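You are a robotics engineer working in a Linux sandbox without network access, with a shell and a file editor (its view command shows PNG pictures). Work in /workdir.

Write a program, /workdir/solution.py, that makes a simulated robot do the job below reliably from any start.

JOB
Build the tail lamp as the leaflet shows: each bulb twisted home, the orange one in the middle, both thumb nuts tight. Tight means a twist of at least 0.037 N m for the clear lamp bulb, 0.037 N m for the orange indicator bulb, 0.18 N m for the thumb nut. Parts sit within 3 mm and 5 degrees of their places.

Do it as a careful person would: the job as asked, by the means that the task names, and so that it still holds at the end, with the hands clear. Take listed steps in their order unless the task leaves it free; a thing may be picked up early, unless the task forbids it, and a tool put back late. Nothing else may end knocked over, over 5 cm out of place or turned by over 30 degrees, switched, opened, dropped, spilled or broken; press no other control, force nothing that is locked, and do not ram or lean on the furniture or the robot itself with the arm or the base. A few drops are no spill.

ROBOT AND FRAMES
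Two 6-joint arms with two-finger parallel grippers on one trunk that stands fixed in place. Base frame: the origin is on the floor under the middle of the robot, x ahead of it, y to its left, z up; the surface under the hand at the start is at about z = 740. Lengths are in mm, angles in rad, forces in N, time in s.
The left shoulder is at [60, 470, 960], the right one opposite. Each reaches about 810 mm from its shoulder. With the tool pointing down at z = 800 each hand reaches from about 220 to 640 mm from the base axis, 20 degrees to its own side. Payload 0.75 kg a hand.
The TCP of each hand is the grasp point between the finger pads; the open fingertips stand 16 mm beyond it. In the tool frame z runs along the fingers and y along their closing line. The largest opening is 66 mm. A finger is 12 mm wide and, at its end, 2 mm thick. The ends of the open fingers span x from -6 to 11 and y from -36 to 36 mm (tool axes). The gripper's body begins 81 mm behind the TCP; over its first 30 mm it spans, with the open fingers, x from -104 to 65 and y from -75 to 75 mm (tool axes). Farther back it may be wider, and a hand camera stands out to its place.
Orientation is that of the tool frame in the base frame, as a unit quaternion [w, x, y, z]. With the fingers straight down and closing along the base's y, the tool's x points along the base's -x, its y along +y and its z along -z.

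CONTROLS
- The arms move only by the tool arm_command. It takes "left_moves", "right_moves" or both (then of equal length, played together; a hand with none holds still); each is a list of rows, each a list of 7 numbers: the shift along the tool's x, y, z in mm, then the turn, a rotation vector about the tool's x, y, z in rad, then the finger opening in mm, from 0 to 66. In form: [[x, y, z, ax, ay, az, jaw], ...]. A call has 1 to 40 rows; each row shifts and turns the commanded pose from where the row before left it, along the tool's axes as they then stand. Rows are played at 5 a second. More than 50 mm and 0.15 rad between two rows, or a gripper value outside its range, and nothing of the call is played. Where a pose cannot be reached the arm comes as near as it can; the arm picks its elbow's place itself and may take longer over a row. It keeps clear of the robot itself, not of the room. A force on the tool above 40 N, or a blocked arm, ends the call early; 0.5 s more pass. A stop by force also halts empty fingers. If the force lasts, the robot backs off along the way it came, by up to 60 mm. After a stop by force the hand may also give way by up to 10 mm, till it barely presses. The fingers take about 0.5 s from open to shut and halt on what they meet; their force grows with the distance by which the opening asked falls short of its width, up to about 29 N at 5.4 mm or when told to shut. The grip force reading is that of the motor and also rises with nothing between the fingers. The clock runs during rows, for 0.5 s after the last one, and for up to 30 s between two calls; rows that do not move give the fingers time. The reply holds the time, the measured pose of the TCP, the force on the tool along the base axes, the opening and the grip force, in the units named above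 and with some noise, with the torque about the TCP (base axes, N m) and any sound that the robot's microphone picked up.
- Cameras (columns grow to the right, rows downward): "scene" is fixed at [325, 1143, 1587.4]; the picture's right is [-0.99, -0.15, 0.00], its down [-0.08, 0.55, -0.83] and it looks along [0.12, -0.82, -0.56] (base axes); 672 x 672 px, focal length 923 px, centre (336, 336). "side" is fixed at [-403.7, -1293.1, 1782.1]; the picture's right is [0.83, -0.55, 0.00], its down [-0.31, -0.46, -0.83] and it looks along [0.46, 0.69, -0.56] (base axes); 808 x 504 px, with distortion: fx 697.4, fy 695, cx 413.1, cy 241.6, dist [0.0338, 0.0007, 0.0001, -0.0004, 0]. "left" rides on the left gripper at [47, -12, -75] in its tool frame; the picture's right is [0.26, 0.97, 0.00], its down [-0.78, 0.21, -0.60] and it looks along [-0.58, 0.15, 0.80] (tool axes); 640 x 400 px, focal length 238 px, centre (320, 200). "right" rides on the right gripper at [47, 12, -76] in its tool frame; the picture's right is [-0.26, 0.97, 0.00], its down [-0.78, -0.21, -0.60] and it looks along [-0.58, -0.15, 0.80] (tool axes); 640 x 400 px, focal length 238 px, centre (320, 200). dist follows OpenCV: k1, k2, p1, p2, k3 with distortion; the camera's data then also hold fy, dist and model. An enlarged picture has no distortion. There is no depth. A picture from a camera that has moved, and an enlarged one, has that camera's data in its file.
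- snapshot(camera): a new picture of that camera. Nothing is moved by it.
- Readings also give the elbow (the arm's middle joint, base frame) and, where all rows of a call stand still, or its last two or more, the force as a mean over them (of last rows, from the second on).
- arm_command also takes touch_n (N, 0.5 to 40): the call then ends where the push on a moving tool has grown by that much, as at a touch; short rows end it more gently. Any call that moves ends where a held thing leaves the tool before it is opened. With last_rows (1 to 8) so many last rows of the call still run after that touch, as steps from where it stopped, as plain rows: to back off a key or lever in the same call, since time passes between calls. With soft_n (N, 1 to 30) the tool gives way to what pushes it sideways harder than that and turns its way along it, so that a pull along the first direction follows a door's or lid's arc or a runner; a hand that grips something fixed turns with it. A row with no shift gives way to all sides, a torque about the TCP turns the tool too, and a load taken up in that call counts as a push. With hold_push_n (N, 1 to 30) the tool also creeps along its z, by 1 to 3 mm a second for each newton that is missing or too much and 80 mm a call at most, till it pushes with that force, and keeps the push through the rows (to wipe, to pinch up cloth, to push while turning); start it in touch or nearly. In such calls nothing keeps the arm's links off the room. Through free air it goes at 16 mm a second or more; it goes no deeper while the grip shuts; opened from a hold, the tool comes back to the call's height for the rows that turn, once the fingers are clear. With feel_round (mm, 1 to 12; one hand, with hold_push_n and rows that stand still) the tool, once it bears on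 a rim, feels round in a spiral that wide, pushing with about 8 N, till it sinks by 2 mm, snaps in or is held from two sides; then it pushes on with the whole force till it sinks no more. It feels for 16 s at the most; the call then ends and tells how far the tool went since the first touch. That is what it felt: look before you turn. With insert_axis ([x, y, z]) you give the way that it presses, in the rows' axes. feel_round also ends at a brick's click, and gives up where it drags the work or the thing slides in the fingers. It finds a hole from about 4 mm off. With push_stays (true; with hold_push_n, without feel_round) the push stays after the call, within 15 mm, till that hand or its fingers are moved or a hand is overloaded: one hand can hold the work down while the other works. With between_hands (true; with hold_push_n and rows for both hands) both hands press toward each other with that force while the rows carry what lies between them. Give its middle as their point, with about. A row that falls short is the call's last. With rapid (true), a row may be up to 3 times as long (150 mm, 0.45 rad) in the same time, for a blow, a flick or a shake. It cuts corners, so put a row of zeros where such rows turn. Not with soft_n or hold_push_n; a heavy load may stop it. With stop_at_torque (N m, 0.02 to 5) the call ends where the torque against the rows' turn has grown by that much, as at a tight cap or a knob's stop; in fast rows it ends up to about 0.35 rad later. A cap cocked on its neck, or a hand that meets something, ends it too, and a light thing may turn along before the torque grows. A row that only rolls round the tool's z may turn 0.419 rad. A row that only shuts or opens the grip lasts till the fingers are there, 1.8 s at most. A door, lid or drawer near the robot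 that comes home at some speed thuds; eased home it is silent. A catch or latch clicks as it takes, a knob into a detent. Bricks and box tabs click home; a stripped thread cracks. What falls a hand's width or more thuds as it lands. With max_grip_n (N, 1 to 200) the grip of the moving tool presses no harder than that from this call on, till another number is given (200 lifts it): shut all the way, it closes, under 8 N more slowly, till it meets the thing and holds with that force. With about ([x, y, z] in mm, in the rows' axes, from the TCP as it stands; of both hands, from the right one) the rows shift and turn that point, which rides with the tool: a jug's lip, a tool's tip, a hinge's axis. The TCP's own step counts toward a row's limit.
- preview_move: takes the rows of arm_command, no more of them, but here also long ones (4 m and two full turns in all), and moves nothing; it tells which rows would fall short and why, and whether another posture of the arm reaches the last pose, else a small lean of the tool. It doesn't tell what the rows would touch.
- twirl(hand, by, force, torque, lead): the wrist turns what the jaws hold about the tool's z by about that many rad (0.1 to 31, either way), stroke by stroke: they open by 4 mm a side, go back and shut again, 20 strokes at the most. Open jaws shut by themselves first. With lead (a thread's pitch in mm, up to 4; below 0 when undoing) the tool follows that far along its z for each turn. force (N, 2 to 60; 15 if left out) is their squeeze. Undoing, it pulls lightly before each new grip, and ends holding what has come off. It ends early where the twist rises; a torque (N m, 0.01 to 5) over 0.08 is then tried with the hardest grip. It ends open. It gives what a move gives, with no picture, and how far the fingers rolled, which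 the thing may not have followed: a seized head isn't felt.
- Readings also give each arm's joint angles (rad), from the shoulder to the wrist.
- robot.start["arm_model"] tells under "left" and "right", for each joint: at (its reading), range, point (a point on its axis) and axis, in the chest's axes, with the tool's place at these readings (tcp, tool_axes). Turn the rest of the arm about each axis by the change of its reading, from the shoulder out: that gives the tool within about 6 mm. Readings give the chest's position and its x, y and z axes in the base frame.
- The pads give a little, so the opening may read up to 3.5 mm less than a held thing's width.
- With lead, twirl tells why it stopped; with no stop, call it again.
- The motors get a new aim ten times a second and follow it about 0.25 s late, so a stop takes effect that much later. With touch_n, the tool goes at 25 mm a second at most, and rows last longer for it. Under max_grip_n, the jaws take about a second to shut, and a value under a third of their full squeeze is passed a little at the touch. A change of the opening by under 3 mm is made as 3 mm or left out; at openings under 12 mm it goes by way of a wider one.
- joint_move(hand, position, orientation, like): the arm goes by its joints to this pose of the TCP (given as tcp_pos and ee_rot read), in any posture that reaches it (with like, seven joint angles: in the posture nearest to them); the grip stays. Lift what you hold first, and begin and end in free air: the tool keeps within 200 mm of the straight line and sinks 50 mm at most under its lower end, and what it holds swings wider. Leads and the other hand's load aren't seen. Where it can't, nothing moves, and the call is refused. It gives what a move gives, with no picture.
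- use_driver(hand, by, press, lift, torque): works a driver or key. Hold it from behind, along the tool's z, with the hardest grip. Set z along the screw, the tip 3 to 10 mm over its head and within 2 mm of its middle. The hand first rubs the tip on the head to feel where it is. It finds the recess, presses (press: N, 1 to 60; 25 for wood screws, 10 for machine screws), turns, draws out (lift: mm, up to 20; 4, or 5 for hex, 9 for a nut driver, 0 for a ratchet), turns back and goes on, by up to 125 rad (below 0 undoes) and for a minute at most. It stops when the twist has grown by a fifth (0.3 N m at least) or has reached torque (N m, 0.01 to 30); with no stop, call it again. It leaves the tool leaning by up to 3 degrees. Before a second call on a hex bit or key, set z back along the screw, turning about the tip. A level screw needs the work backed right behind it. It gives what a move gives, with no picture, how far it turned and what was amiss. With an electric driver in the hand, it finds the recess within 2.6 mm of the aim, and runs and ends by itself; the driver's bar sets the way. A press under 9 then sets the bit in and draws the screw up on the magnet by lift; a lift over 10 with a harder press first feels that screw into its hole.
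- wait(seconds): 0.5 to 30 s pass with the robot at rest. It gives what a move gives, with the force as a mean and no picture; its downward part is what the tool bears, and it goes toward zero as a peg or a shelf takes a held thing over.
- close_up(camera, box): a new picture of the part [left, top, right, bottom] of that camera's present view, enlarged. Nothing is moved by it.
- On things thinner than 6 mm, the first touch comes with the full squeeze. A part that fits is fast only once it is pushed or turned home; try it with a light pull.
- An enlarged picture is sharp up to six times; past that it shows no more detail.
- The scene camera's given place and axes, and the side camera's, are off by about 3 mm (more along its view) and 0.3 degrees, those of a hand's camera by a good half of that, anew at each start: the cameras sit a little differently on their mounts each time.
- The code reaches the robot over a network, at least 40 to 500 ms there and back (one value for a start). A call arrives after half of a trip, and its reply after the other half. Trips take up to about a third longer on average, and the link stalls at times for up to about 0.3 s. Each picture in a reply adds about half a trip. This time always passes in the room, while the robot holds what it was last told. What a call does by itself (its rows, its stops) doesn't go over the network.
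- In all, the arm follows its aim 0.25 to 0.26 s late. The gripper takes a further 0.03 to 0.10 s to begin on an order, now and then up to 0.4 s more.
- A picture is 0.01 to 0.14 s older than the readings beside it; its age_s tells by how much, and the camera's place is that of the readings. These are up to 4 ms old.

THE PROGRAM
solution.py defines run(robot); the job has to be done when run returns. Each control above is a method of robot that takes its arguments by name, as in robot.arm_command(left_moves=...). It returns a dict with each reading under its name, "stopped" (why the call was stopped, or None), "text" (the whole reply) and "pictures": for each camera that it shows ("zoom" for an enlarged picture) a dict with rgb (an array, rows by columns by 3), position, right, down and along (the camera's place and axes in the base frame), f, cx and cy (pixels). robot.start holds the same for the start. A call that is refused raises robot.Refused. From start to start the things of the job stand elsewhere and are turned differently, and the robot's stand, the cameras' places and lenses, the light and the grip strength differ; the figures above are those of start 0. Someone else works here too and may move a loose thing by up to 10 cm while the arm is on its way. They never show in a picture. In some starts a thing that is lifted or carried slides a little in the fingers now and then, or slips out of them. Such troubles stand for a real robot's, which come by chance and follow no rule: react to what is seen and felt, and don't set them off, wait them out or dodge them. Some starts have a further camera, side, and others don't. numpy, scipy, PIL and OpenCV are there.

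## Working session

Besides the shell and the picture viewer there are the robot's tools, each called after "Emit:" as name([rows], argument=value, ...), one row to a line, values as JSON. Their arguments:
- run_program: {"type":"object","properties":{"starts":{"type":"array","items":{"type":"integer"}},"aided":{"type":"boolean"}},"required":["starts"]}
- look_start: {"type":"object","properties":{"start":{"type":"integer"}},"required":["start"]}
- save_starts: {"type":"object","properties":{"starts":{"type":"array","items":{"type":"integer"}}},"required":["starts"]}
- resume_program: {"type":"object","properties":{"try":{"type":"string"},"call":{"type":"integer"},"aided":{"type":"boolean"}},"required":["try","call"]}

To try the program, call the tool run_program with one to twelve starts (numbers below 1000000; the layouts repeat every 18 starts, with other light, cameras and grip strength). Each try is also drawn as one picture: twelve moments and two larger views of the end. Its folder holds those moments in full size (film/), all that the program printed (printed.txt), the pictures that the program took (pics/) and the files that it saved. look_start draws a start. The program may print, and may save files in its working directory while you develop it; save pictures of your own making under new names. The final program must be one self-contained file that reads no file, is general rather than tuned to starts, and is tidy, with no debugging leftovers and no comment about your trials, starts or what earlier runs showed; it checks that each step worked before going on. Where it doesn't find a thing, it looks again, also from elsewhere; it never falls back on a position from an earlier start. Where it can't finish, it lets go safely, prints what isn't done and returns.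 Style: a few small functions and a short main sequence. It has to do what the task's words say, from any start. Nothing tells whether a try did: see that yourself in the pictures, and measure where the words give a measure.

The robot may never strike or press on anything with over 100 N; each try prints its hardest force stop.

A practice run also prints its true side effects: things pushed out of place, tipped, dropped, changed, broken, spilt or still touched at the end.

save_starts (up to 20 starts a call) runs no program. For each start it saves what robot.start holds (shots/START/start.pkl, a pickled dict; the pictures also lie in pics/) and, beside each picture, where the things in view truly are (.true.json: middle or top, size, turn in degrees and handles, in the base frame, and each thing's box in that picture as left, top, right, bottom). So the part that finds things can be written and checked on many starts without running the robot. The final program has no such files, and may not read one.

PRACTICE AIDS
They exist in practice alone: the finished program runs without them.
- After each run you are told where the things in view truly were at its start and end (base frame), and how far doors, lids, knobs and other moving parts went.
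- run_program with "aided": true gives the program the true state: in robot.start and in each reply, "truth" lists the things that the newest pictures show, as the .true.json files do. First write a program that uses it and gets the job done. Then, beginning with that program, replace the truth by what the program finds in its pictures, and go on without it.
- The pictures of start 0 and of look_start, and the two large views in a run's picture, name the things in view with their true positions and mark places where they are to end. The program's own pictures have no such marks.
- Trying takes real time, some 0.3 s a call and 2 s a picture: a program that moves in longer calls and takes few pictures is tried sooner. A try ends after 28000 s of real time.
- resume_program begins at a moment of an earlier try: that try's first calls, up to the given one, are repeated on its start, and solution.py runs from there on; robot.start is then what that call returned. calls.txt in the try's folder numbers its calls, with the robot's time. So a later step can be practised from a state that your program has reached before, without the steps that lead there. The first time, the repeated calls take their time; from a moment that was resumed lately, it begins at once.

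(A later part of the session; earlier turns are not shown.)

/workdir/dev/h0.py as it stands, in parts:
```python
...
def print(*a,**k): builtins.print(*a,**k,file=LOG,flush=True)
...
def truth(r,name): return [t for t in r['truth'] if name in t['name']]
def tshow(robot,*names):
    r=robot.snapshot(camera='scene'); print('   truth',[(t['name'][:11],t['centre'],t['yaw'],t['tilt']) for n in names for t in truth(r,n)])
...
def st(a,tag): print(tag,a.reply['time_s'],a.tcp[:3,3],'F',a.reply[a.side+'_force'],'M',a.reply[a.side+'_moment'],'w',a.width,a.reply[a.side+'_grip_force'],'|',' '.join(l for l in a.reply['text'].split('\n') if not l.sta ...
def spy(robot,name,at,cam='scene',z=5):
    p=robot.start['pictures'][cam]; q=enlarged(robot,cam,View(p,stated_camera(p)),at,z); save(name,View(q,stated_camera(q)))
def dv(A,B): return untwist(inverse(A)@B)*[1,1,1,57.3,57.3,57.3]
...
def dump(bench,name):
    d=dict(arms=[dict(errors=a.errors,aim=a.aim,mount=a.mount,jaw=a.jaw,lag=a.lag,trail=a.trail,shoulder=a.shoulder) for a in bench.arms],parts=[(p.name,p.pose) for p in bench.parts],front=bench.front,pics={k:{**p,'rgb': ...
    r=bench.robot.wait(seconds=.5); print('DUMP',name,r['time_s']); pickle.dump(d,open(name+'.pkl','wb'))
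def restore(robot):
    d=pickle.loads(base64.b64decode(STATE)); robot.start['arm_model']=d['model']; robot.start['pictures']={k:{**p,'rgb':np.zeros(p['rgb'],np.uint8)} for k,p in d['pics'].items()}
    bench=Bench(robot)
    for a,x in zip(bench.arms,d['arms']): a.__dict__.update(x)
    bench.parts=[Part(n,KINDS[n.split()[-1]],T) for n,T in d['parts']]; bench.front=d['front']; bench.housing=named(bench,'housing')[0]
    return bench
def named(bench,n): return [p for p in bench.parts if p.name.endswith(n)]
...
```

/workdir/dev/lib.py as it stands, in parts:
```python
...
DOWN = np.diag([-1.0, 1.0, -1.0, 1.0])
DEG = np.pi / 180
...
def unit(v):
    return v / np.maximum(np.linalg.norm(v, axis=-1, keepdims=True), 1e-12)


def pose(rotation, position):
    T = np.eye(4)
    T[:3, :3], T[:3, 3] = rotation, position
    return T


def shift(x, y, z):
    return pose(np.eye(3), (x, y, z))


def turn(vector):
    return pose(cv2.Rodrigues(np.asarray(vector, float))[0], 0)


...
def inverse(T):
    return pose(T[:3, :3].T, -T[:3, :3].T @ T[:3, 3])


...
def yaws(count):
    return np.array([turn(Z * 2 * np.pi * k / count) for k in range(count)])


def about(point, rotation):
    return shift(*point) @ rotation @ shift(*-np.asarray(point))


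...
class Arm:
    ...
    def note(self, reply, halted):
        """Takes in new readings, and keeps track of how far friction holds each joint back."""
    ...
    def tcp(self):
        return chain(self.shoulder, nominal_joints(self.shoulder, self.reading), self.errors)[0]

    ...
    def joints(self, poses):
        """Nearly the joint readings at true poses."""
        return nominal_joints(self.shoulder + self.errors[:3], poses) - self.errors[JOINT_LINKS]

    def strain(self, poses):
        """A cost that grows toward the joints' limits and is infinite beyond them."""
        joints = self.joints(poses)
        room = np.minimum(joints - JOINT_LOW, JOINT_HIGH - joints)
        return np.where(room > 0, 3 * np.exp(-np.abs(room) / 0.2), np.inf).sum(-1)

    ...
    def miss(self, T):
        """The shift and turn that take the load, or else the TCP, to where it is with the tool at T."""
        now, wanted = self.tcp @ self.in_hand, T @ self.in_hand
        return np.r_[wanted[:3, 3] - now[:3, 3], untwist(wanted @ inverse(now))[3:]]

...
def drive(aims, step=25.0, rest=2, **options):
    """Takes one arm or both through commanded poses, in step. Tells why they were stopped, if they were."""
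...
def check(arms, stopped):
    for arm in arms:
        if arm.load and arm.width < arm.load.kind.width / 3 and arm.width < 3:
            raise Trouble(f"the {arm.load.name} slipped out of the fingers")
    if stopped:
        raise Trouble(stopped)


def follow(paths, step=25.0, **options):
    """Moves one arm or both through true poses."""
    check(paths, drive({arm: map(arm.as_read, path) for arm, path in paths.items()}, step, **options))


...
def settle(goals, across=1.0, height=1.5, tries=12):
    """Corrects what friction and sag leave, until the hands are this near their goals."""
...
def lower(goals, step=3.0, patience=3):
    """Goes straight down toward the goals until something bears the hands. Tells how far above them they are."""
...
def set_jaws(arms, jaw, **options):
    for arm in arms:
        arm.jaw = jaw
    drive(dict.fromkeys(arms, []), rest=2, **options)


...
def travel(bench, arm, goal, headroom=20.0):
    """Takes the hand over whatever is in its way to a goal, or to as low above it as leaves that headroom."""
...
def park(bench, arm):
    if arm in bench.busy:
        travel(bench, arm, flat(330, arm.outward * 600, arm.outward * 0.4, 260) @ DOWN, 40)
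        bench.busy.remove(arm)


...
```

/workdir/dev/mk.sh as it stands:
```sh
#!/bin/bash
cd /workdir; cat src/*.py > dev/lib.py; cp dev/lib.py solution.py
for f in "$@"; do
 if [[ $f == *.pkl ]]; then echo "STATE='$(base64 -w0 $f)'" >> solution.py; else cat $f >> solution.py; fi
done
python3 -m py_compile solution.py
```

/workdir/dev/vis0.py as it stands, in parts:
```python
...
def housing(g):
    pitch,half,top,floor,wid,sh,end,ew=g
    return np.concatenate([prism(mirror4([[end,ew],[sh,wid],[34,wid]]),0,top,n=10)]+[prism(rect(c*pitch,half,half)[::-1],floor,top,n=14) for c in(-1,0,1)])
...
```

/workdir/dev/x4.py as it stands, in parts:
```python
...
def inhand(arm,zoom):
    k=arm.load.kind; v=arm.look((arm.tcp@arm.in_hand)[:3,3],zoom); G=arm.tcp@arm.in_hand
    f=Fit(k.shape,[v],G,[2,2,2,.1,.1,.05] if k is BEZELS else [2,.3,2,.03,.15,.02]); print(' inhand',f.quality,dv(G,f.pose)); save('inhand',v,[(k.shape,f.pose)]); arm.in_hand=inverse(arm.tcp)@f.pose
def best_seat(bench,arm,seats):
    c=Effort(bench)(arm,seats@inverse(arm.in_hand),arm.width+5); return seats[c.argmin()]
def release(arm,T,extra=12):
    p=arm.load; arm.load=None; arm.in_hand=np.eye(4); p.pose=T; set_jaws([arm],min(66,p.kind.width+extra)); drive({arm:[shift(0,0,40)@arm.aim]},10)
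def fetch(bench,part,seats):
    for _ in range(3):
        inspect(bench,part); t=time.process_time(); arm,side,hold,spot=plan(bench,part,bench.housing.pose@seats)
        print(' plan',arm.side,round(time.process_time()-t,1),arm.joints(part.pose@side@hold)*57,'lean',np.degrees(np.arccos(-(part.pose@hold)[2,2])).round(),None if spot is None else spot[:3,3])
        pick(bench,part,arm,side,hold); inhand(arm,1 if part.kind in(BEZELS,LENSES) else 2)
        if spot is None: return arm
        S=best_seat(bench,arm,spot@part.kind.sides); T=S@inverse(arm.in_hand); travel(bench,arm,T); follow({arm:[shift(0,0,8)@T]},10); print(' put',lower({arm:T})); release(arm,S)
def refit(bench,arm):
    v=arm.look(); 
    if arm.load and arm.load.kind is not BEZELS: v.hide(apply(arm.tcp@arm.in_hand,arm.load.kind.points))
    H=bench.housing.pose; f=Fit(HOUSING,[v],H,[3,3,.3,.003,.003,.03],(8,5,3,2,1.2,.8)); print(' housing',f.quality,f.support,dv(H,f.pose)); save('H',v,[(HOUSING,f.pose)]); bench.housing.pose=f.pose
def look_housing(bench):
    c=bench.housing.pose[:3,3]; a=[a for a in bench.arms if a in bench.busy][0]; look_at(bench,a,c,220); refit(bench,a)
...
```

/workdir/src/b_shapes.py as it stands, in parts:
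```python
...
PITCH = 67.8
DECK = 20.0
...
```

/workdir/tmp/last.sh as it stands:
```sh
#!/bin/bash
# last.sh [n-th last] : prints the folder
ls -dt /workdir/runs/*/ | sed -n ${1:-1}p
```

```bash
cd /workdir && ls runs/024_start13 runs/024_start13/film; cat runs/024_start13/log.txt | tail -70
```

```text
runs/024_start13:
bulbs.pkl
calls.txt
film
film.png
log.txt
pics
printed.txt
solution.py
v001_insp.jpg
v001_insp.pk
v002_hover.jpg
v002_hover.pk
v003_inhand.jpg
v003_inhand.pk
v004_H.jpg
v004_H.pk
v005_inhand.jpg
v005_inhand.pk
v006_over.jpg
v007_in.jpg
v008_H.jpg
v008_H.pk
v009_insp.jpg
v009_insp.pk
v010_hover.jpg
v010_hover.pk
v011_inhand.jpg
v011_inhand.pk
v012_H.jpg
v012_H.pk
v013_inhand.jpg
v013_inhand.pk
v014_over.jpg
v015_in.jpg
v016_H.jpg
v016_H.pk
v017_insp.jpg
v017_insp.pk
v018_hover.jpg
v018_hover.pk
v019_inhand.jpg
v019_inhand.pk
v020_H.jpg
v020_H.pk
v021_inhand.jpg
v021_inhand.pk
v022_over.jpg
v023_in.jpg
v024_H.jpg
v024_H.pk

runs/024_start13/film:
00_170s.png
01_179s.png
02_203s.png
03_214s.png
04_220s.png
05_243s.png
06_259s.png
07_273s.png
08_292s.png
09_308s.png
10_325s.png
11_335s.png
inspect orange indicator bulb 0.87 0.7752809 [-2.  11.8  0.1]
 plan right 0.0 [ 41.6  30.3 126.3  -7.1  43.3 -48.1] lean 18.0 None
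 hover 0.7842787 [ 0.1 -0.1 -0.3 -0.6 -0.   0. ]
 at True [-0.3 -0.3  0.3 -0.  -0.  -0. ]
 grip 194.7 [ 222.7 -349.   760.7] F [-0.8, -1.3, 0.9] M [0.1, -0.04, 0.08] w 24.8 12.6 | 
 lift 196.3 [ 221.5 -350.9  793.4] F [1.7, 2.7, -5.7] M [0.03, -0.17, -0.02] w 24.8 12.2 | 
 inhand 0.7623697 [-1.1 -0.3 -0.8 -0.8 -2.3  0. ]
 housing 0.6877069 126.53807 [-0.3 -0.  -0.   0.  -0.1  0.1]
 inhand 0.8196721 [ 0.6  0.  -0.3 -0.1  1.1  0. ]
 place [ 74.8  63.7  69.5 -78.6  55.7 124.8]
 over True [  0.   -0.1 -14.   -0.   -0.    0. ]
 lower -0.4107559700124739 [-0.4 -0.2  0.4 -0.  -0.  -0. ]
 down 220.3 [360.7  26.6 788.6] F [-0.4, -2.4, 2.7] M [0.0, -0.16, -0.08] w 24.8 12.4 | 
   truth [('clear lamp ', [252.0, -68.0, 751.0], 131.0, 80), ('orange indi', [366.0, 27.0, 774.0], 162.0, 2), ('clear lamp ', [432.0, -346.0, 751.0], -86.0, 80), ('lamp housin', [365.0, 19.0, 763.0], 80.0, 0)]
   truth [('clear lamp ', [252.0, -68.0, 751.0], 131.0, 80), ('orange indi', [366.0, 27.0, 771.0], 162.0, 0), ('clear lamp ', [432.0, -346.0, 751.0], -86.0, 80)]
 housing 0.9781659 224.0 [ 0.4  0.1 -0.1 -0.   0.  -0.2]
inspect clear lamp bulb 0.64 0.7815042 [ -1.  -10.    0.2]
 plan right 0.0 [ 52.   41.8 104.2  60.3  28.5 -82.4] lean 27.0 None
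 hover 0.81534666 [ 0.2  0.2  0.7 -0.8 -0.3 -0. ]
 at True [ 0.4  0.   0.   0.  -0.   0. ]
 grip 252.1 [254.3 -79.1 762.2] F [-2.6, -2.4, 3.7] M [-0.02, -0.06, -0.08] w 24.8 16.4 | 
 lift 253.7 [253.2 -80.8 788.7] F [2.7, 3.3, -6.8] M [0.09, -0.12, -0.01] w 24.8 15.8 | 
 inhand 0.8484849 [ 2.   0.1  2.   0.6 -0.5  0. ]
 housing 0.80512893 138.48218 [-0.5  0.5 -0.1 -0.   0.1 -0. ]
 inhand 0.8181818 [ 0.1  0.  -0.1 -0.2  0.3  0. ]
 place [35.8 60.1 73.  64.  63.7 50.9]
 over True [  0.4  -0.  -14.9   0.   -0.    0. ]
 lower 0.12878085607667344 [-0.8 -0.2 -0.1  0.   0.   0. ]
 down 269.9 [360.9 -48.2 783.5] F [-5.5, -3.7, 5.8] M [-0.19, -0.02, -0.1] w 24.8 16.3 | 
   truth [('clear lamp ', [354.0, -41.0, 771.0], -31.0, 0), ('orange indi', [366.0, 27.0, 771.0], 161.0, 0), ('clear lamp ', [432.0, -346.0, 751.0], -86.0, 80), ('lamp housin', [364.0, 18.0, 763.0], 80.0, 0)]
   truth [('clear lamp ', [354.0, -40.0, 771.0], -31.0, 0), ('orange indi', [366.0, 27.0, 771.0], 161.0, 0), ('clear lamp ', [432.0, -346.0, 751.0], -86.0, 80)]
 housing 0.9727273 214.0 [-0.1  0.   0.1 -0.   0.  -0.2]
inspect clear lamp bulb 0.7 0.6397762 [-9.3  8.1  0.1]
 plan right 0.0 [ 40.7  46.2 104.5 -58.4  50.2 -57.2] lean 41.0 None
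 hover 0.872093 [ 0.  -0.2  0.6  3.4 -0.1  0. ]
 at True [ 0.  -1.1 -0.5 -0.  -0.  -0. ]
 grip 300.8 [ 419.2 -330.2  759.3] F [-0.9, -2.2, 2.5] M [0.05, -0.02, 0.12] w 24.8 12.4 | 
 lift 302.4 [ 418.3 -330.3  789.3] F [6.7, 5.1, -7.0] M [0.2, -0.13, 0.03] w 24.8 13.4 | 
 inhand 0.8545455 [-0.5 -0.1 -1.9 -1.3 -1.3  0. ]
 housing 0.94285715 99.0 [ 0.3 -0.1  0.   0.  -0.   0.1]
 inhand 0.80124503 [ 0.4 -0.1 -0.2  0.   0.5 -0. ]
 place [ 52.2  64.5  52.8  43.3  39.1 -71.1]
 over True [ -0.1   0.  -13.8   0.    0.    0. ]
 lower 0.3965521602582385 [-0.6  0.2 -0.4 -0.   0.   0. ]
 down 320.7 [378.9  88.9 793.1] F [-5.9, -8.4, 4.6] M [0.12, -0.17, -0.15] w 24.8 12.9 | 
   truth [('clear lamp ', [354.0, -41.0, 771.0], -31.0, 0), ('orange indi', [366.0, 26.0, 771.0], 161.0, 0), ('clear lamp ', [377.0, 94.0, 774.0], -108.0, 1), ('lamp housin', [364.0, 18.0, 763.0], 80.0, 0)]
   truth [('clear lamp ', [354.0, -40.0, 771.0], -31.0, 0), ('orange indi', [365.0, 27.0, 771.0], 162.0, 0), ('clear lamp ', [376.0, 94.0, 771.0], -112.0, 0)]
 housing 0.972 243.0 [ 0.2  0.6  0.  -0.   0.1  0.3]
DUMP bulbs 334.7
```

View /workdir/runs/024_start13/film.png

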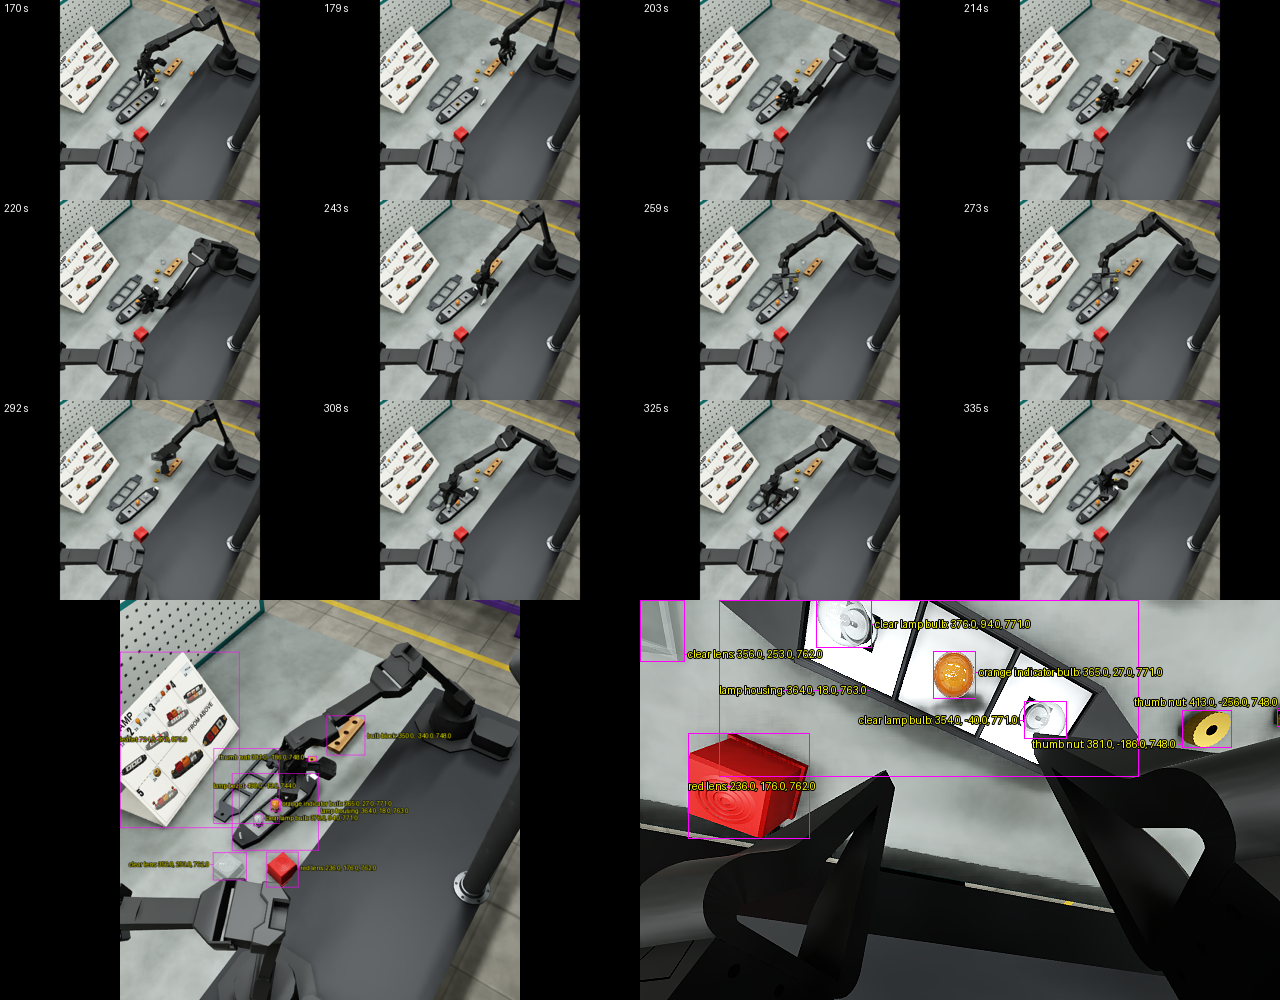

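```bash
cd /workdir && cat > dev/x7.py <<'E'
def rel(robot,name):
    r=robot.snapshot(camera='scene'); h=truth(r,'housing'); 
    print('   rel',[(t['name'][:7],t['centre'],t['yaw'],t['tilt']) for t in truth(r,name)+h])
def hold_down(bench,arm,z=DECK,x=116):
    H=bench.housing.pose; e=np.sign(H[1,0])*arm.outward
    P=H@shift(e*x,0,z); poses=np.array([P@S@turn(Y*l*DEG)@DOWN@shift(0,0,-16) for S in yaws(2) for l in(-35,-25,-15,15,25,35)])
    away=-(poses[:,:3,2]@H[:3,0])*e
    c=arm.strain(poses)+np.where(away>0,0,np.inf)-away*3; print(c)
    T=poses[c.argmin()]@shift(0,0,0); T=shift(*(H[:3,1]*15))@T
    arm.jaw=0; travel(bench,arm,T,12); follow({arm:[shift(0,0,10)@T]},10); print('hold',lower({arm:T})); st(arm,'hold0')
    ax=[float(v) for v in arm.tcp[:3,:3].T@-Z]
    drive({arm:[]},rest=8,hold_push_n=8,push_stays=True,insert_axis=ax); st(arm,'hold1')
def over_bulb(bench,arm,x):
    H=bench.housing.pose; poses=H@shift(x,0,42)@yaws(24)@DOWN@shift(0,0,-10)
    T=poses[np.abs(arm.joints(poses)[:,5]).argmin()]; arm.jaw=40; print(arm.joints(T)*57)
    travel(bench,arm,T,12); settle({arm:shift(0,0,arm.tcp[2,3]-T[2,3])@T},2,9); drive({arm:[shift(0,0,T[2,3]+5-arm.tcp[2,3])@arm.aim]},10); print(settle({arm:T},.8,1.2)); return T
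def run(robot):
    bench=restore(robot); L,R=bench.arms
    park(bench,R); T=over_bulb(bench,L,PITCH); rel(robot,'lamp bulb')
    r=robot.twirl(hand='left',by=3,force=8,torque=.06,lead=3); L.note(r,True); st(L,'twirl'); rel(robot,'lamp bulb'); spy(robot,'tw',T[:3,3],z=3)
    L.jaw=40; drive({L:[shift(0,0,60)@L.aim]},10); set_jaws([L],66); look_housing(bench)
    hold_down(bench,R); rel(robot,'lamp bulb'); refit(bench,L)
    T=over_bulb(bench,L,PITCH)
    for tq,F in((.04,8),(.06,8),(.08,8),(.08,15),(.12,15)):
        r=robot.twirl(hand='left',by=3,force=F,torque=tq,lead=3); L.note(r,True); st(L,f'twirl {tq} {F}'); rel(robot,'lamp bulb')
    spy(robot,'tw',T[:3,3],z=3)
    L.jaw=40; drive({L:[shift(0,0,40)@L.aim]},10); T=over_bulb(bench,L,0)
    r=robot.twirl(hand='left',by=3,force=8,torque=.06,lead=3); L.note(r,True); st(L,'twirl'); rel(robot,'r bulb'); spy(robot,'tw',T[:3,3],z=3)
E
cp runs/024_start13/bulbs.pkl tmp/s13bulbs.pkl; dev/mk.sh tmp/s13bulbs.pkl dev/h0.py dev/x4.py dev/x7.py
```

```text
(no output)
```

Emit:
resume_program(try="024_start13", call=164, aided=true)

```text
start 13: the program crashed; ended at 423 s after 23 calls; force stops 0; side effects: none; picture: runs/025_start13/film.png
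truly, at the start (base frame, mm): lamp housing middle [365.0, 19.0, 763.0], turned 80.0 degrees; red lens middle [236.0, 176.0, 762.0], turned 76.0 degrees; orange lens middle [326.0, 375.0, 762.0], turned -172.0 degrees; clear lens middle [356.0, 253.0, 762.0], turned -4.0 degrees; lamp bezel middle [490.0, -13.0, 744.0], turned -89.0 degrees; clear lamp bulb middle [252.0, -68.0, 751.0], turned 131.0 degrees; orange indicator bulb middle [223.0, -365.0, 751.0], turned -130.0 degrees; clear lamp bulb middle [432.0, -346.0, 751.0], turned -86.0 degrees; thumb nut middle [413.0, -256.0, 748.0], turned 156.0 degrees; thumb nut middle [381.0, -186.0, 748.0], turned 6.0 degrees; bulb block middle [350.0, -340.0, 748.0], turned -90.0 degrees; leaflet middle [724.0, 47.0, 873.0], turned -81.0 degrees
truly, at the end (base frame, mm): lamp housing middle [364.0, 19.0, 763.0], turned 81.0 degrees; red lens middle [236.0, 176.0, 762.0], turned 76.0 degrees; orange lens middle [326.0, 375.0, 762.0], turned -172.0 degrees; clear lens middle [356.0, 253.0, 762.0], turned -4.0 degrees; lamp bezel middle [490.0, -13.0, 744.0], turned -89.0 degrees; clear lamp bulb middle [354.0, -40.0, 771.0], turned -31.0 degrees; orange indicator bulb middle [365.0, 27.0, 771.0], turned 162.0 degrees; clear lamp bulb middle [376.0, 94.0, 770.0], turned -126.0 degrees; thumb nut middle [413.0, -256.0, 748.0], turned 156.0 degrees; thumb nut middle [381.0, -186.0, 748.0], turned 6.0 degrees; bulb block middle [350.0, -340.0, 748.0], turned -90.0 degrees; leaflet middle [724.0, 47.0, 873.0], turned -81.0 degrees
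Traceback (most recent call last):
  File "solution.py", line 963, in run
    hold_down(bench,R); rel(robot,'lamp bulb'); refit(bench,L)
    ~~~~~~~~~^^^^^^^^^
  File "solution.py", line 951, in hold_down
    arm.jaw=0; travel(bench,arm,T,12); follow({arm:[shift(0,0,10)@T]},10); print('hold',lower({arm:T})); st(arm,'hold0')
                                                                                        ~~~~~^^^^^^^^^
  File "solution.py", line 611, in lower
    correct({arm: np.maximum(arm.miss(goals[arm]), [-9, -9, -step, -1, -1, -1]) for arm in going})
    ~~~~~~~^^^^^^^^^^^^^^^^^^^^^^^^^^^^^^^^^^^^^^^^^^^^^^^^^^^^^^^^^^^^^^^^^^^^^^^^^^^^^^^^^^^^^^^
  File "solution.py", line 590, in correct
    check(misses, drive({arm: [arm.corrected_aim(miss)] for arm, miss in misses.items()}))
    ~~~~~^^^^^^^^^^^^^^^^^^^^^^^^^^^^^^^^^^^^^^^^^^^^^^^^^^^^^^^^^^^^^^^^^^^^^^^^^^^^^^^^^
  File "solution.py", line 581, in check
    raise Trouble(stopped)
<run_path>.Trouble: stopped in row 3 (right hand): the arm was blocked (hand on the other arm); the commanded pose is now the measured one
```

```bash
cd /workdir && cat $(tmp/last.sh)/log.txt
```

```text
[-50.   51.   70.8   0.7  57.3   4.4]
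True
   rel [('clear l', [354.0, -40.0, 771.0], -31.0, 0), ('clear l', [376.0, 94.0, 771.0], -112.0, 0), ('lamp ho', [364.0, 18.0, 763.0], 81.0, 0)]
twirl 403.9 [374.9  94.4 777. ] F [0.0, -1.5, 0.2] M [-0.15, 0.0, -0.09] w 65.7 0.0 | fingers rolled: 0.244 strokes: 2 stopped: the twist at the wrist rose to the torque asked for
   rel [('clear l', [354.0, -40.0, 771.0], -31.0, 0), ('clear l', [377.0, 94.0, 770.0], -128.0, 0), ('lamp ho', [364.0, 18.0, 763.0], 80.0, 0)]
 housing 0.96503496 276.0 [-0.   0.2 -0.1 -0.  -0.1  0. ]
[ 0.5  0.4 -0.   inf  inf  inf  inf  inf  inf  0.2  0.4  0.5]
```

View /workdir/runs/025_start13/film.png

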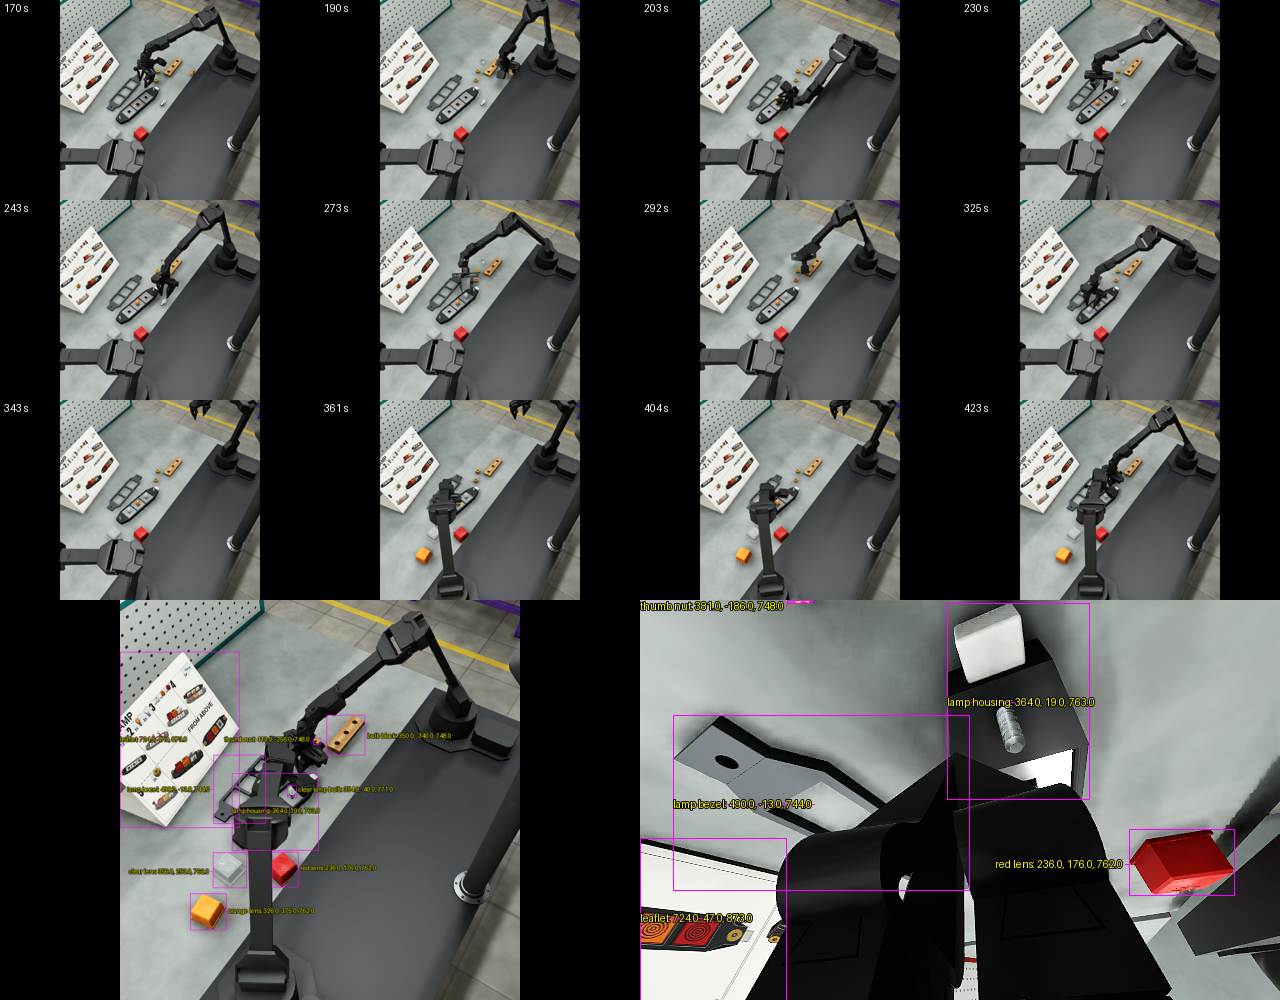

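```bash
cd /workdir && cat $(tmp/last.sh)/calls.txt | tail -26 | cut -c1-200
```

```text
162 333.3 s snapshot
163 333.5 s snapshot
164 334.7 s wait
165 342.6 s arm_command
166 349.6 s arm_command
167 350.8 s arm_command
168 352.0 s arm_command
169 353.2 s arm_command
170 354.5 s arm_command
171 356.1 s arm_command
172 357.4 s arm_command
173 358.6 s arm_command
174 359.8 s arm_command
175 361.0 s arm_command
176 361.1 s snapshot
177 403.9 s twirl
178 404.0 s snapshot
179 404.2 s close_up
180 406.8 s arm_command
181 408.0 s arm_command
182 411.9 s arm_command
183 412.0 s snapshot
184 412.2 s snapshot
185 419.4 s arm_command
186 421.2 s arm_command
187 422.7 s arm_command
```

```bash
cd /workdir && python3 - <<'E'
s=open('dev/x7.py').read()
s=s[:s.index('def run')]
open('dev/x7.py','w').write(s)
E
cat > dev/x8.py <<'E'
def stroke(robot,arm,F,name,ang=1.2,n=4):
    set_jaws([arm],0,max_grip_n=F); st(arm,f'grip {F}')
    for i in range(n):
        drive({arm:[arm.aim@turn(Z*ang/n)]},rest=3); print('  ',arm.reply[arm.side+'_moment'],arm.reply[arm.side+'_force'],arm.width,arm.reply[arm.side+'_grip_force'],(arm.trail*1000))
    rel(robot,name); set_jaws([arm],36); drive({arm:[arm.aim@turn(-Z*ang)]})
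def run(robot):
    bench=restore(robot); L,R=bench.arms
    hold_down(bench,R); rel(robot,'lamp bulb')
    T=over_bulb(bench,L,PITCH); rel(robot,'lamp bulb')
    for i in range(4):
        drive({L:[L.aim@turn(Z*.3)]},rest=3); print('  free',L.reply['left_moment'],L.trail*1000)
    drive({L:[L.aim@turn(-Z*1.2)]})
    for F in (2,2,2,4,8,15): stroke(robot,L,F,'lamp bulb')
    spy(robot,'tw',T[:3,3],z=3)
E
dev/mk.sh tmp/s13bulbs.pkl dev/h0.py dev/x4.py dev/x7.py dev/x8.py
```

```text
(no output)
```

Emit:
resume_program(try="024_start13", call=164, aided=true)

```text
start 13: the program ran to its end; ended at 466 s after 76 calls; force stops 0; side effects: lamp housing is still touched; lamp bulb2 is still touched; picture: runs/026_start13/film.png
truly, at the start (base frame, mm): lamp housing middle [365.0, 19.0, 763.0], turned 80.0 degrees; red lens middle [236.0, 176.0, 762.0], turned 76.0 degrees; orange lens middle [326.0, 375.0, 762.0], turned -172.0 degrees; clear lens middle [356.0, 253.0, 762.0], turned -4.0 degrees; lamp bezel middle [490.0, -13.0, 744.0], turned -89.0 degrees; clear lamp bulb middle [252.0, -68.0, 751.0], turned 131.0 degrees; orange indicator bulb middle [223.0, -365.0, 751.0], turned -130.0 degrees; clear lamp bulb middle [432.0, -346.0, 751.0], turned -86.0 degrees; thumb nut middle [413.0, -256.0, 748.0], turned 156.0 degrees; thumb nut middle [381.0, -186.0, 748.0], turned 6.0 degrees; bulb block middle [350.0, -340.0, 748.0], turned -90.0 degrees; leaflet middle [724.0, 47.0, 873.0], turned -81.0 degrees
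truly, at the end (base frame, mm): lamp housing middle [370.0, 17.0, 763.0], turned 78.0 degrees; red lens middle [236.0, 176.0, 762.0], turned 76.0 degrees; orange lens middle [326.0, 375.0, 762.0], turned -172.0 degrees; clear lens middle [356.0, 253.0, 762.0], turned -4.0 degrees; lamp bezel middle [490.0, -13.0, 744.0], turned -89.0 degrees; clear lamp bulb middle [357.0, -42.0, 771.0], turned -34.0 degrees; orange indicator bulb middle [371.0, 25.0, 771.0], turned 159.0 degrees; clear lamp bulb middle [386.0, 91.0, 770.0], turned 163.0 degrees; thumb nut middle [413.0, -256.0, 748.0], turned 156.0 degrees; thumb nut middle [381.0, -186.0, 748.0], turned 6.0 degrees; bulb block middle [350.0, -340.0, 748.0], turned -90.0 degrees; leaflet middle [724.0, 47.0, 873.0], turned -81.0 degrees
```

```bash
cd /workdir && cat $(tmp/last.sh)/log.txt
```

```text
[ 0.5  0.4 -0.   inf  inf  inf  inf  inf  inf  0.2  0.4  0.5]
hold 2.749021559043854
hold0 353.6 [330.5 -87.7 778.3] F [-4.4, -6.4, 18.0] M [-0.44, 0.26, -0.02] w 0.0 8.9 | 
hold1 355.8 [330.5 -87.7 778.3] F [-3.1, -5.1, 14.7] M [-0.32, 0.22, 0.02] w 0.0 9.7 | 
   rel [('clear l', [354.0, -40.0, 771.0], -31.0, 0), ('clear l', [376.0, 94.0, 771.0], -112.0, 0), ('lamp ho', [364.0, 18.0, 763.0], 81.0, 0)]
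[-50.   51.   70.8   0.7  57.3   4.4]
True
   rel [('clear l', [354.0, -40.0, 771.0], -31.0, 0), ('clear l', [376.0, 94.0, 771.0], -112.0, 0), ('lamp ho', [364.0, 18.0, 763.0], 81.0, 0)]
  free [0.02, 0.14, 0.2] [-3.   6.1  2.4  1.5  3.8 14. ]
  free [0.04, 0.17, 0.22] [-4.5  6.1  3.7  4.2 -0.4 12.6]
  free [-0.28, -0.02, 0.17] [-9.3  3.4  4.7  2.7 -7.7  9.4]
  free [-0.13, -0.03, 0.17] [-2.1  3.3  5.2  0.  -4.8 11. ]
grip 2 385.6 [375.8  95.4 789.5] F [-2.1, 2.8, 1.1] M [-0.07, -0.11, -0.04] w 25.4 2.0 | 
   [-0.04, -0.06, 0.1] [-4.5, 6.5, 2.8] 25.4 2.0 [-2.9  3.1  2.1  2.4 -2.9  3.7]
   [-0.16, 0.1, 0.38] [-4.6, 6.3, 1.0] 25.4 1.6 [-5.6  1.6  4.1  7.7 -4.1 15.4]
   [0.12, 0.0, 0.09] [0.2, 2.3, 1.3] 25.4 1.2 [-8.4  0.5  6.2  0.3 -6.3  8.8]
   [-0.01, 0.0, 0.15] [-0.4, 3.2, 1.2] 25.4 0.9 [-9.1  1.   5.2 -0.5 -4.4  8.8]
   rel [('clear l', [354.0, -40.0, 771.0], -31.0, 0), ('clear l', [376.0, 94.0, 770.0], 175.0, 0), ('lamp ho', [364.0, 18.0, 763.0], 80.0, 0)]
grip 2 399.5 [375.3  96.1 788.4] F [-3.2, 3.4, 1.2] M [-0.03, -0.08, -0.06] w 25.1 3.4 | 
   [0.07, -0.05, 0.12] [-1.3, 2.3, 1.5] 25.4 2.6 [-5.1 -0.4  3.6  3.6 -4.9  5.3]
   [0.07, 0.07, 0.17] [-0.6, 2.5, 1.4] 25.4 2.1 [-6.6  0.2  3.2  3.4 -6.1  2.6]
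   [0.11, 0.08, 0.19] [3.4, -3.8, -0.3] 25.4 2.9 [-6.8 -0.1  3.5  0.2 -3.  10.6]
   [0.09, 0.09, 0.18] [3.1, -0.9, 1.4] 25.1 1.4 [-10.1   1.1   1.1  -2.4   1.9  14.3]
   rel [('clear l', [354.0, -40.0, 771.0], -31.0, 0), ('clear l', [376.0, 94.0, 770.0], 163.0, 0), ('lamp ho', [364.0, 19.0, 763.0], 81.0, 0)]
grip 2 412.7 [375.5  96.  787.9] F [-0.9, 3.3, 0.7] M [0.0, -0.14, -0.1] w 25.4 3.4 | 
   [0.06, -0.07, 0.15] [0.0, 0.7, -0.4] 25.4 2.2 [-4.2  1.1 -0.1  2.9 -0.7  6.5]
   [0.06, 0.04, 0.18] [0.6, 2.2, 1.0] 25.4 2.5 [-5.4 -0.1  1.9  0.8 -2.7  5.2]
   [-0.06, -0.12, 0.12] [-4.0, 5.9, -1.4] 25.4 2.1 [-8.3  1.1 -0.8  2.5  0.1  6.3]
   [0.08, 0.09, 0.18] [-0.3, 1.3, 0.5] 25.4 1.6 [-8.9  0.3  3.2  1.8 -2.   7.7]
   rel [('clear l', [354.0, -40.0, 771.0], -31.0, 0), ('clear l', [376.0, 94.0, 770.0], 163.0, 0), ('lamp ho', [364.0, 19.0, 763.0], 81.0, 0)]
grip 4 426.1 [375.5  95.3 788. ] F [-1.8, 3.5, 1.1] M [-0.05, -0.13, -0.07] w 25.4 2.9 | 
   [-0.09, -0.12, 0.11] [-5.0, 6.1, 0.0] 25.4 3.1 [-3.3 -0.8  4.   3.6 -4.9  5.3]
   [0.03, 0.3, 0.32] [3.0, -3.1, 1.6] 25.4 2.8 [-6.1 -1.6  5.4  7.9 -4.   9.1]
   [0.09, 0.13, 0.24] [3.0, -2.0, 1.6] 25.4 3.7 [-8.6 -1.5  3.8  0.3  0.1 11.5]
   [0.16, -0.04, 0.14] [1.8, 1.3, 0.5] 24.1 2.9 [-13.2  -0.9   3.4  -5.6  -1.8   4.8]
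   rel [('clear l', [354.0, -40.0, 771.0], -31.0, 0), ('clear l', [377.0, 94.0, 770.0], 163.0, 0), ('lamp ho', [364.0, 19.0, 763.0], 80.0, 0)]
grip 8 439.8 [376.   96.6 787.8] F [-2.0, 2.8, -0.7] M [-0.02, -0.1, -0.11] w 24.8 7.9 | 
   [0.02, -0.04, 0.21] [-0.8, 1.8, 0.9] 24.8 7.9 [-5.3 -0.6  3.2 -0.4 -7.2  9.9]
   [0.22, 0.17, 0.2] [1.8, -0.1, 2.9] 24.1 5.2 [-11.5  -0.9   2.6  -0.3 -12.6   8.1]
   [0.14, 0.14, 0.27] [3.0, 0.0, 1.4] 23.4 8.6 [-14.7  -1.4   2.8  -2.6  -8.8   9.7]
   [0.24, 0.01, 0.21] [5.1, -1.6, 1.8] 21.4 7.8 [-21.   -0.4   1.2  -6.6  -3.9   5.7]
   rel [('clear l', [354.0, -40.0, 771.0], -31.0, 0), ('clear l', [377.0, 94.0, 770.0], 163.0, 0), ('lamp ho', [364.0, 19.0, 763.0], 80.0, 0)]
grip 15 453.6 [375.9  96.8 788. ] F [2.0, -1.4, 2.4] M [0.17, 0.13, -0.07] w 24.8 12.8 | 
   [-0.1, -0.18, 0.31] [-4.0, 5.6, 3.2] 23.8 14.0 [-10.1  -1.5   3.6   2.7 -16.4  13.4]
   [0.21, 0.12, 0.38] [-0.4, 4.6, 4.0] 21.4 13.1 [-17.7  -1.6   4.6   1.  -23.9   9.5]
   [0.12, 0.26, 0.25] [1.8, 2.6, 5.1] 18.2 14.6 [-24.8   0.2   1.   -5.5 -18.4  11.1]
   [0.01, -0.14, 0.05] [0.1, -0.2, -0.6] 0.0 26.1 [0. 0. 0. 0. 0. 0.]
   rel [('clear l', [355.0, -40.0, 771.0], -32.0, 0), ('clear l', [379.0, 94.0, 770.0], 163.0, 0), ('lamp ho', [365.0, 18.0, 763.0], 80.0, 0)]
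```

```bash
cd /workdir && cat > dev/x8.py <<'E'
def snd(a): return ' '.join(l for l in a.reply['text'].split('\n') if not l.startswith(('left','right','chest','time','stops so')))
def stroke(robot,arm,T,F,name,ang,i=0):
    settle({arm:T},.8,1.2)
    set_jaws([arm],0,max_grip_n=F); w=arm.width; g=arm.reply[arm.side+'_grip_force']; a=arm.tcp
    drive({arm:[arm.aim@turn(Z*ang)]},rest=4); 
    r=robot.snapshot(camera='scene'); t=truth(r,name)[i]; h=truth(r,'housing')[0]
    print(F,ang,'M',arm.reply[arm.side+'_moment'][2],'w',w,arm.width,'g',g,dv(a,arm.tcp),t['centre'],t['yaw'],h['yaw'],snd(arm))
    set_jaws([arm],44); drive({arm:[arm.aim@turn(-Z*ang)]})
def run(robot):
    bench=restore(robot); L,R=bench.arms
    hold_down(bench,R); rel(robot,'lamp bulb')
    T=over_bulb(bench,L,PITCH); rel(robot,'lamp bulb')
    for F,a in [(2,.7),(2,.5),(2,.3),(2,.3),(1,-.3),(2,-.3),(2,.3),(2,.3),(8,.3),(1,-.3),(2,-.3),(4,-.3),(8,-.3),(8,.3),(8,.3),(8,.3),(15,.3),(2,-.3),(4,-.3),(8,-.3),(15,-.3),(15,.3),(15,.3),(15,.3),(200,.3),(200,.3),(8,-.3),(15,-.3)]: stroke(robot,L,T,F,'lamp bulb',a,-1)
    spy(robot,'tw',T[:3,3],z=3)
E
dev/mk.sh tmp/s13bulbs.pkl dev/h0.py dev/x4.py dev/x7.py dev/x8.py
```

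```text
(no output)
```

Emit:
resume_program(try="024_start13", call=164, aided=true)

```text
start 13: the program ran to its end; ended at 675 s after 233 calls; force stops 0; side effects: lamp housing is still touched; picture: runs/027_start13/film.png
truly, at the start (base frame, mm): lamp housing middle [365.0, 19.0, 763.0], turned 80.0 degrees; red lens middle [236.0, 176.0, 762.0], turned 76.0 degrees; orange lens middle [326.0, 375.0, 762.0], turned -172.0 degrees; clear lens middle [356.0, 253.0, 762.0], turned -4.0 degrees; lamp bezel middle [490.0, -13.0, 744.0], turned -89.0 degrees; clear lamp bulb middle [252.0, -68.0, 751.0], turned 131.0 degrees; orange indicator bulb middle [223.0, -365.0, 751.0], turned -130.0 degrees; clear lamp bulb middle [432.0, -346.0, 751.0], turned -86.0 degrees; thumb nut middle [413.0, -256.0, 748.0], turned 156.0 degrees; thumb nut middle [381.0, -186.0, 748.0], turned 6.0 degrees; bulb block middle [350.0, -340.0, 748.0], turned -90.0 degrees; leaflet middle [724.0, 47.0, 873.0], turned -81.0 degrees
truly, at the end (base frame, mm): lamp housing middle [365.0, 21.0, 763.0], turned 80.0 degrees; red lens middle [236.0, 176.0, 762.0], turned 76.0 degrees; orange lens middle [326.0, 375.0, 762.0], turned -172.0 degrees; clear lens middle [356.0, 253.0, 762.0], turned -4.0 degrees; lamp bezel middle [490.0, -13.0, 744.0], turned -89.0 degrees; clear lamp bulb middle [355.0, -37.0, 771.0], turned -31.0 degrees; orange indicator bulb middle [366.0, 30.0, 771.0], turned 161.0 degrees; clear lamp bulb middle [378.0, 97.0, 770.0], turned -164.0 degrees; thumb nut middle [413.0, -256.0, 748.0], turned 156.0 degrees; thumb nut middle [381.0, -186.0, 748.0], turned 6.0 degrees; bulb block middle [350.0, -340.0, 748.0], turned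 -90.0 degrees; leaflet middle [724.0, 47.0, 873.0], turned -81.0 degrees
```

```bash
cd /workdir && cat $(tmp/last.sh)/log.txt
```

```text
[ 0.5  0.4 -0.   inf  inf  inf  inf  inf  inf  0.2  0.4  0.5]
hold 3.008951720856544
hold0 352.3 [331.1 -86.4 778.5] F [-3.0, -3.1, 14.1] M [-0.33, 0.16, -0.02] w 0.0 9.3 | 
hold1 354.6 [331.1 -86.4 778.5] F [-3.4, -3.8, 12.7] M [-0.23, 0.11, 0.04] w 0.0 9.6 | 
   rel [('clear l', [354.0, -40.0, 771.0], -31.0, 0), ('clear l', [376.0, 94.0, 771.0], -112.0, 0), ('lamp ho', [364.0, 18.0, 763.0], 81.0, 0)]
[-50.   51.   70.8   0.7  57.3   4.4]
True
   rel [('clear l', [354.0, -40.0, 771.0], -31.0, 0), ('clear l', [376.0, 94.0, 771.0], -112.0, 0), ('lamp ho', [364.0, 18.0, 763.0], 81.0, 0)]
2 0.7 M 0.83 w 25.1 25.4 g 3.7 [-0.8  4.   0.2  0.1 -0.5 37.8] [381.0, 95.0, 770.0] -151.0 79.0 
2 0.5 M 0.1 w 25.1 25.1 g 3.7 [ 0.6 -1.   0.1  0.3  0.1 28.3] [379.0, 96.0, 770.0] 176.0 80.0 
2 0.3 M 0.19 w 25.4 25.4 g 4.1 [ 0.2  0.4  0.1 -0.1  0.  16.7] [378.0, 96.0, 770.0] 162.0 80.0 
2 0.3 M 0.15 w 25.4 25.4 g 3.6 [-0.8  0.1  0.1 -0.1 -0.2 16.7] [378.0, 96.0, 770.0] 162.0 80.0 
1 -0.3 M -0.14 w 25.4 25.4 g 3.8 [  0.3   0.3  -0.2  -0.    0.1 -16.9] [377.0, 96.0, 770.0] 179.0 80.0 
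2 -0.3 M -0.13 w 25.4 25.4 g 4.0 [ -0.    0.4  -0.1  -0.1   0.1 -16.6] [377.0, 97.0, 770.0] -165.0 80.0 
2 0.3 M 0.11 w 25.1 25.1 g 4.3 [ 0.1 -0.8  0.3 -0.1 -0.  16.8] [376.0, 97.0, 770.0] 178.0 81.0 
2 0.3 M 0.12 w 25.4 25.4 g 3.9 [ 0.2 -0.5  0.1  0.  -0.  16.8] [376.0, 97.0, 770.0] 163.0 81.0 
8 0.3 M 0.16 w 25.1 25.1 g 5.8 [-1.2 -0.9  0.1  0.3 -0.4 16.3] [376.0, 97.0, 770.0] 163.0 81.0 
1 -0.3 M -0.13 w 25.7 25.4 g 1.8 [ -0.9   0.9   0.   -0.2  -0.2 -16.7] [376.0, 97.0, 770.0] 167.0 81.0 
2 -0.3 M -0.11 w 25.4 25.4 g 2.2 [  0.    0.9  -0.3  -0.1  -0.  -16.5] [376.0, 97.0, 770.0] -177.0 81.0 
4 -0.3 M -0.08 w 25.1 25.1 g 4.2 [  0.    0.5  -0.1  -0.2  -0.  -16.5] [376.0, 97.0, 770.0] -160.0 81.0 
8 -0.3 M -0.15 w 25.1 25.1 g 6.6 [  0.2   1.3  -0.1  -0.1  -0.1 -17.2] [375.0, 97.0, 770.0] -143.0 81.0 
8 0.3 M 0.07 w 25.1 25.1 g 8.9 [ 0.4 -1.2  0.1 -0.1  0.1 17.3] [375.0, 97.0, 770.0] -163.0 81.0 
8 0.3 M 0.18 w 25.1 25.1 g 6.7 [-0.3 -0.4  0.5 -0.2 -0.2 16.5] [376.0, 97.0, 770.0] -174.0 81.0 
8 0.3 M 0.06 w 25.1 25.1 g 6.3 [ 0.3 -1.5  0.5  0.3  0.2 16.8] [375.0, 97.0, 770.0] 170.0 81.0 
15 0.3 M 0.33 w 24.8 24.8 g 12.6 [-0.  -0.5 -0.   0.4 -0.  16.2] [375.0, 97.0, 770.0] 163.0 81.0 
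2 -0.3 M -0.15 w 25.4 25.4 g 1.8 [ -0.5   0.7   0.    0.   -0.1 -17.1] [375.0, 97.0, 770.0] 175.0 81.0 
4 -0.3 M -0.14 w 25.1 25.1 g 4.3 [ -0.3   0.6   0.2  -0.1  -0.1 -16.5] [375.0, 97.0, 770.0] -170.0 81.0 
8 -0.3 M -0.13 w 25.1 25.1 g 6.1 [  0.2   1.    0.   -0.2   0.  -16.4] [375.0, 97.0, 770.0] -154.0 81.0 
15 -0.3 M -0.2 w 24.8 24.8 g 12.6 [  0.    1.1  -0.3  -0.2   0.  -16.7] [375.0, 97.0, 770.0] -138.0 81.0 
15 0.3 M 0.06 w 24.8 24.8 g 12.8 [ 0.1 -0.4  0.2  0.2 -0.  17.2] [375.0, 98.0, 770.0] -155.0 81.0 
15 0.3 M 0.24 w 24.8 24.8 g 12.5 [-0.1 -0.9  0.2  0.1 -0.2 16.5] [375.0, 97.0, 770.0] -172.0 81.0 
15 0.3 M 0.18 w 24.8 24.8 g 13.0 [-0.7 -0.2  0.2 -0.  -0.2 16.6] [376.0, 97.0, 770.0] 171.0 81.0 
200 0.3 M 0.75 w 24.4 24.4 g 33.2 [-0.3  1.  -0.   0.1  0.  15.3] [378.0, 97.0, 770.0] 162.0 80.0 
200 0.3 M 0.77 w 24.4 24.4 g 32.9 [-0.1  0.5  0.1  0.3  0.  15.3] [378.0, 96.0, 770.0] 162.0 80.0 
8 -0.3 M -0.18 w 25.1 25.1 g 8.4 [  0.1   0.6  -0.2   0.    0.1 -16.5] [378.0, 97.0, 770.0] 179.0 80.0 
15 -0.3 M -0.06 w 24.8 24.8 g 12.3 [  0.1   0.6  -0.2  -0.1   0.1 -16.9] [378.0, 97.0, 770.0] -164.0 80.0 
```

```bash
cd /workdir
cat > dev/x9.py <<'E'
def do_lens(bench,part,x,tilt=8):
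    robot=bench.robot
    arm=fetch(bench,part,shift(x,0,15)@yaws(2)); S=inverse(bench.housing.pose)@best_seat(bench,arm,bench.housing.pose@shift(x,0,15)@yaws(2))
    travel(bench,arm,bench.housing.pose@S@inverse(arm.in_hand),10); refit(bench,arm); inhand(arm,1)
    P=bench.housing.pose@S; c=np.array([31.6,31.6,0]); tip=about(c,turn(unit(np.cross(Z,c))*tilt*DEG)); G=inverse(arm.in_hand)
    A=P@shift(-2.5,-2.5,1.3)@tip@G; B=P@shift(1.8,1.8,1.3)@tip@G
    follow({arm:[shift(0,0,arm.tcp[2,3]-A[2,3])@A]}); settle({arm:shift(0,0,arm.tcp[2,3]-A[2,3])@A},1.5,9)
    drive({arm:[shift(0,0,A[2,3]+12-arm.tcp[2,3])@arm.aim]},10); print(settle({arm:shift(0,0,8)@A},1,2.5),settle({arm:A},1,1),arm.miss(A)); st(arm,'A'); tshow(robot,part.name,'housing')
    print(settle({arm:B},.8,1),arm.miss(B)); st(arm,'B'); tshow(robot,part.name,'housing'); spy(robot,'B',P[:3,3])
    release(arm,P); tshow(robot,part.name,'housing'); spy(robot,'in',P[:3,3]); look_housing(bench); part.pose=bench.housing.pose@S
def run(robot):
    bench=restore(robot)
    for n,x in(('red lens',-PITCH),('orange lens',0),('clear lens',PITCH)): do_lens(bench,named(bench,n)[0],x)
    dump(bench,'lenses')
E
dev/mk.sh tmp/s13bulbs.pkl dev/h0.py dev/x4.py dev/x9.py
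```

```text
(no output)
```

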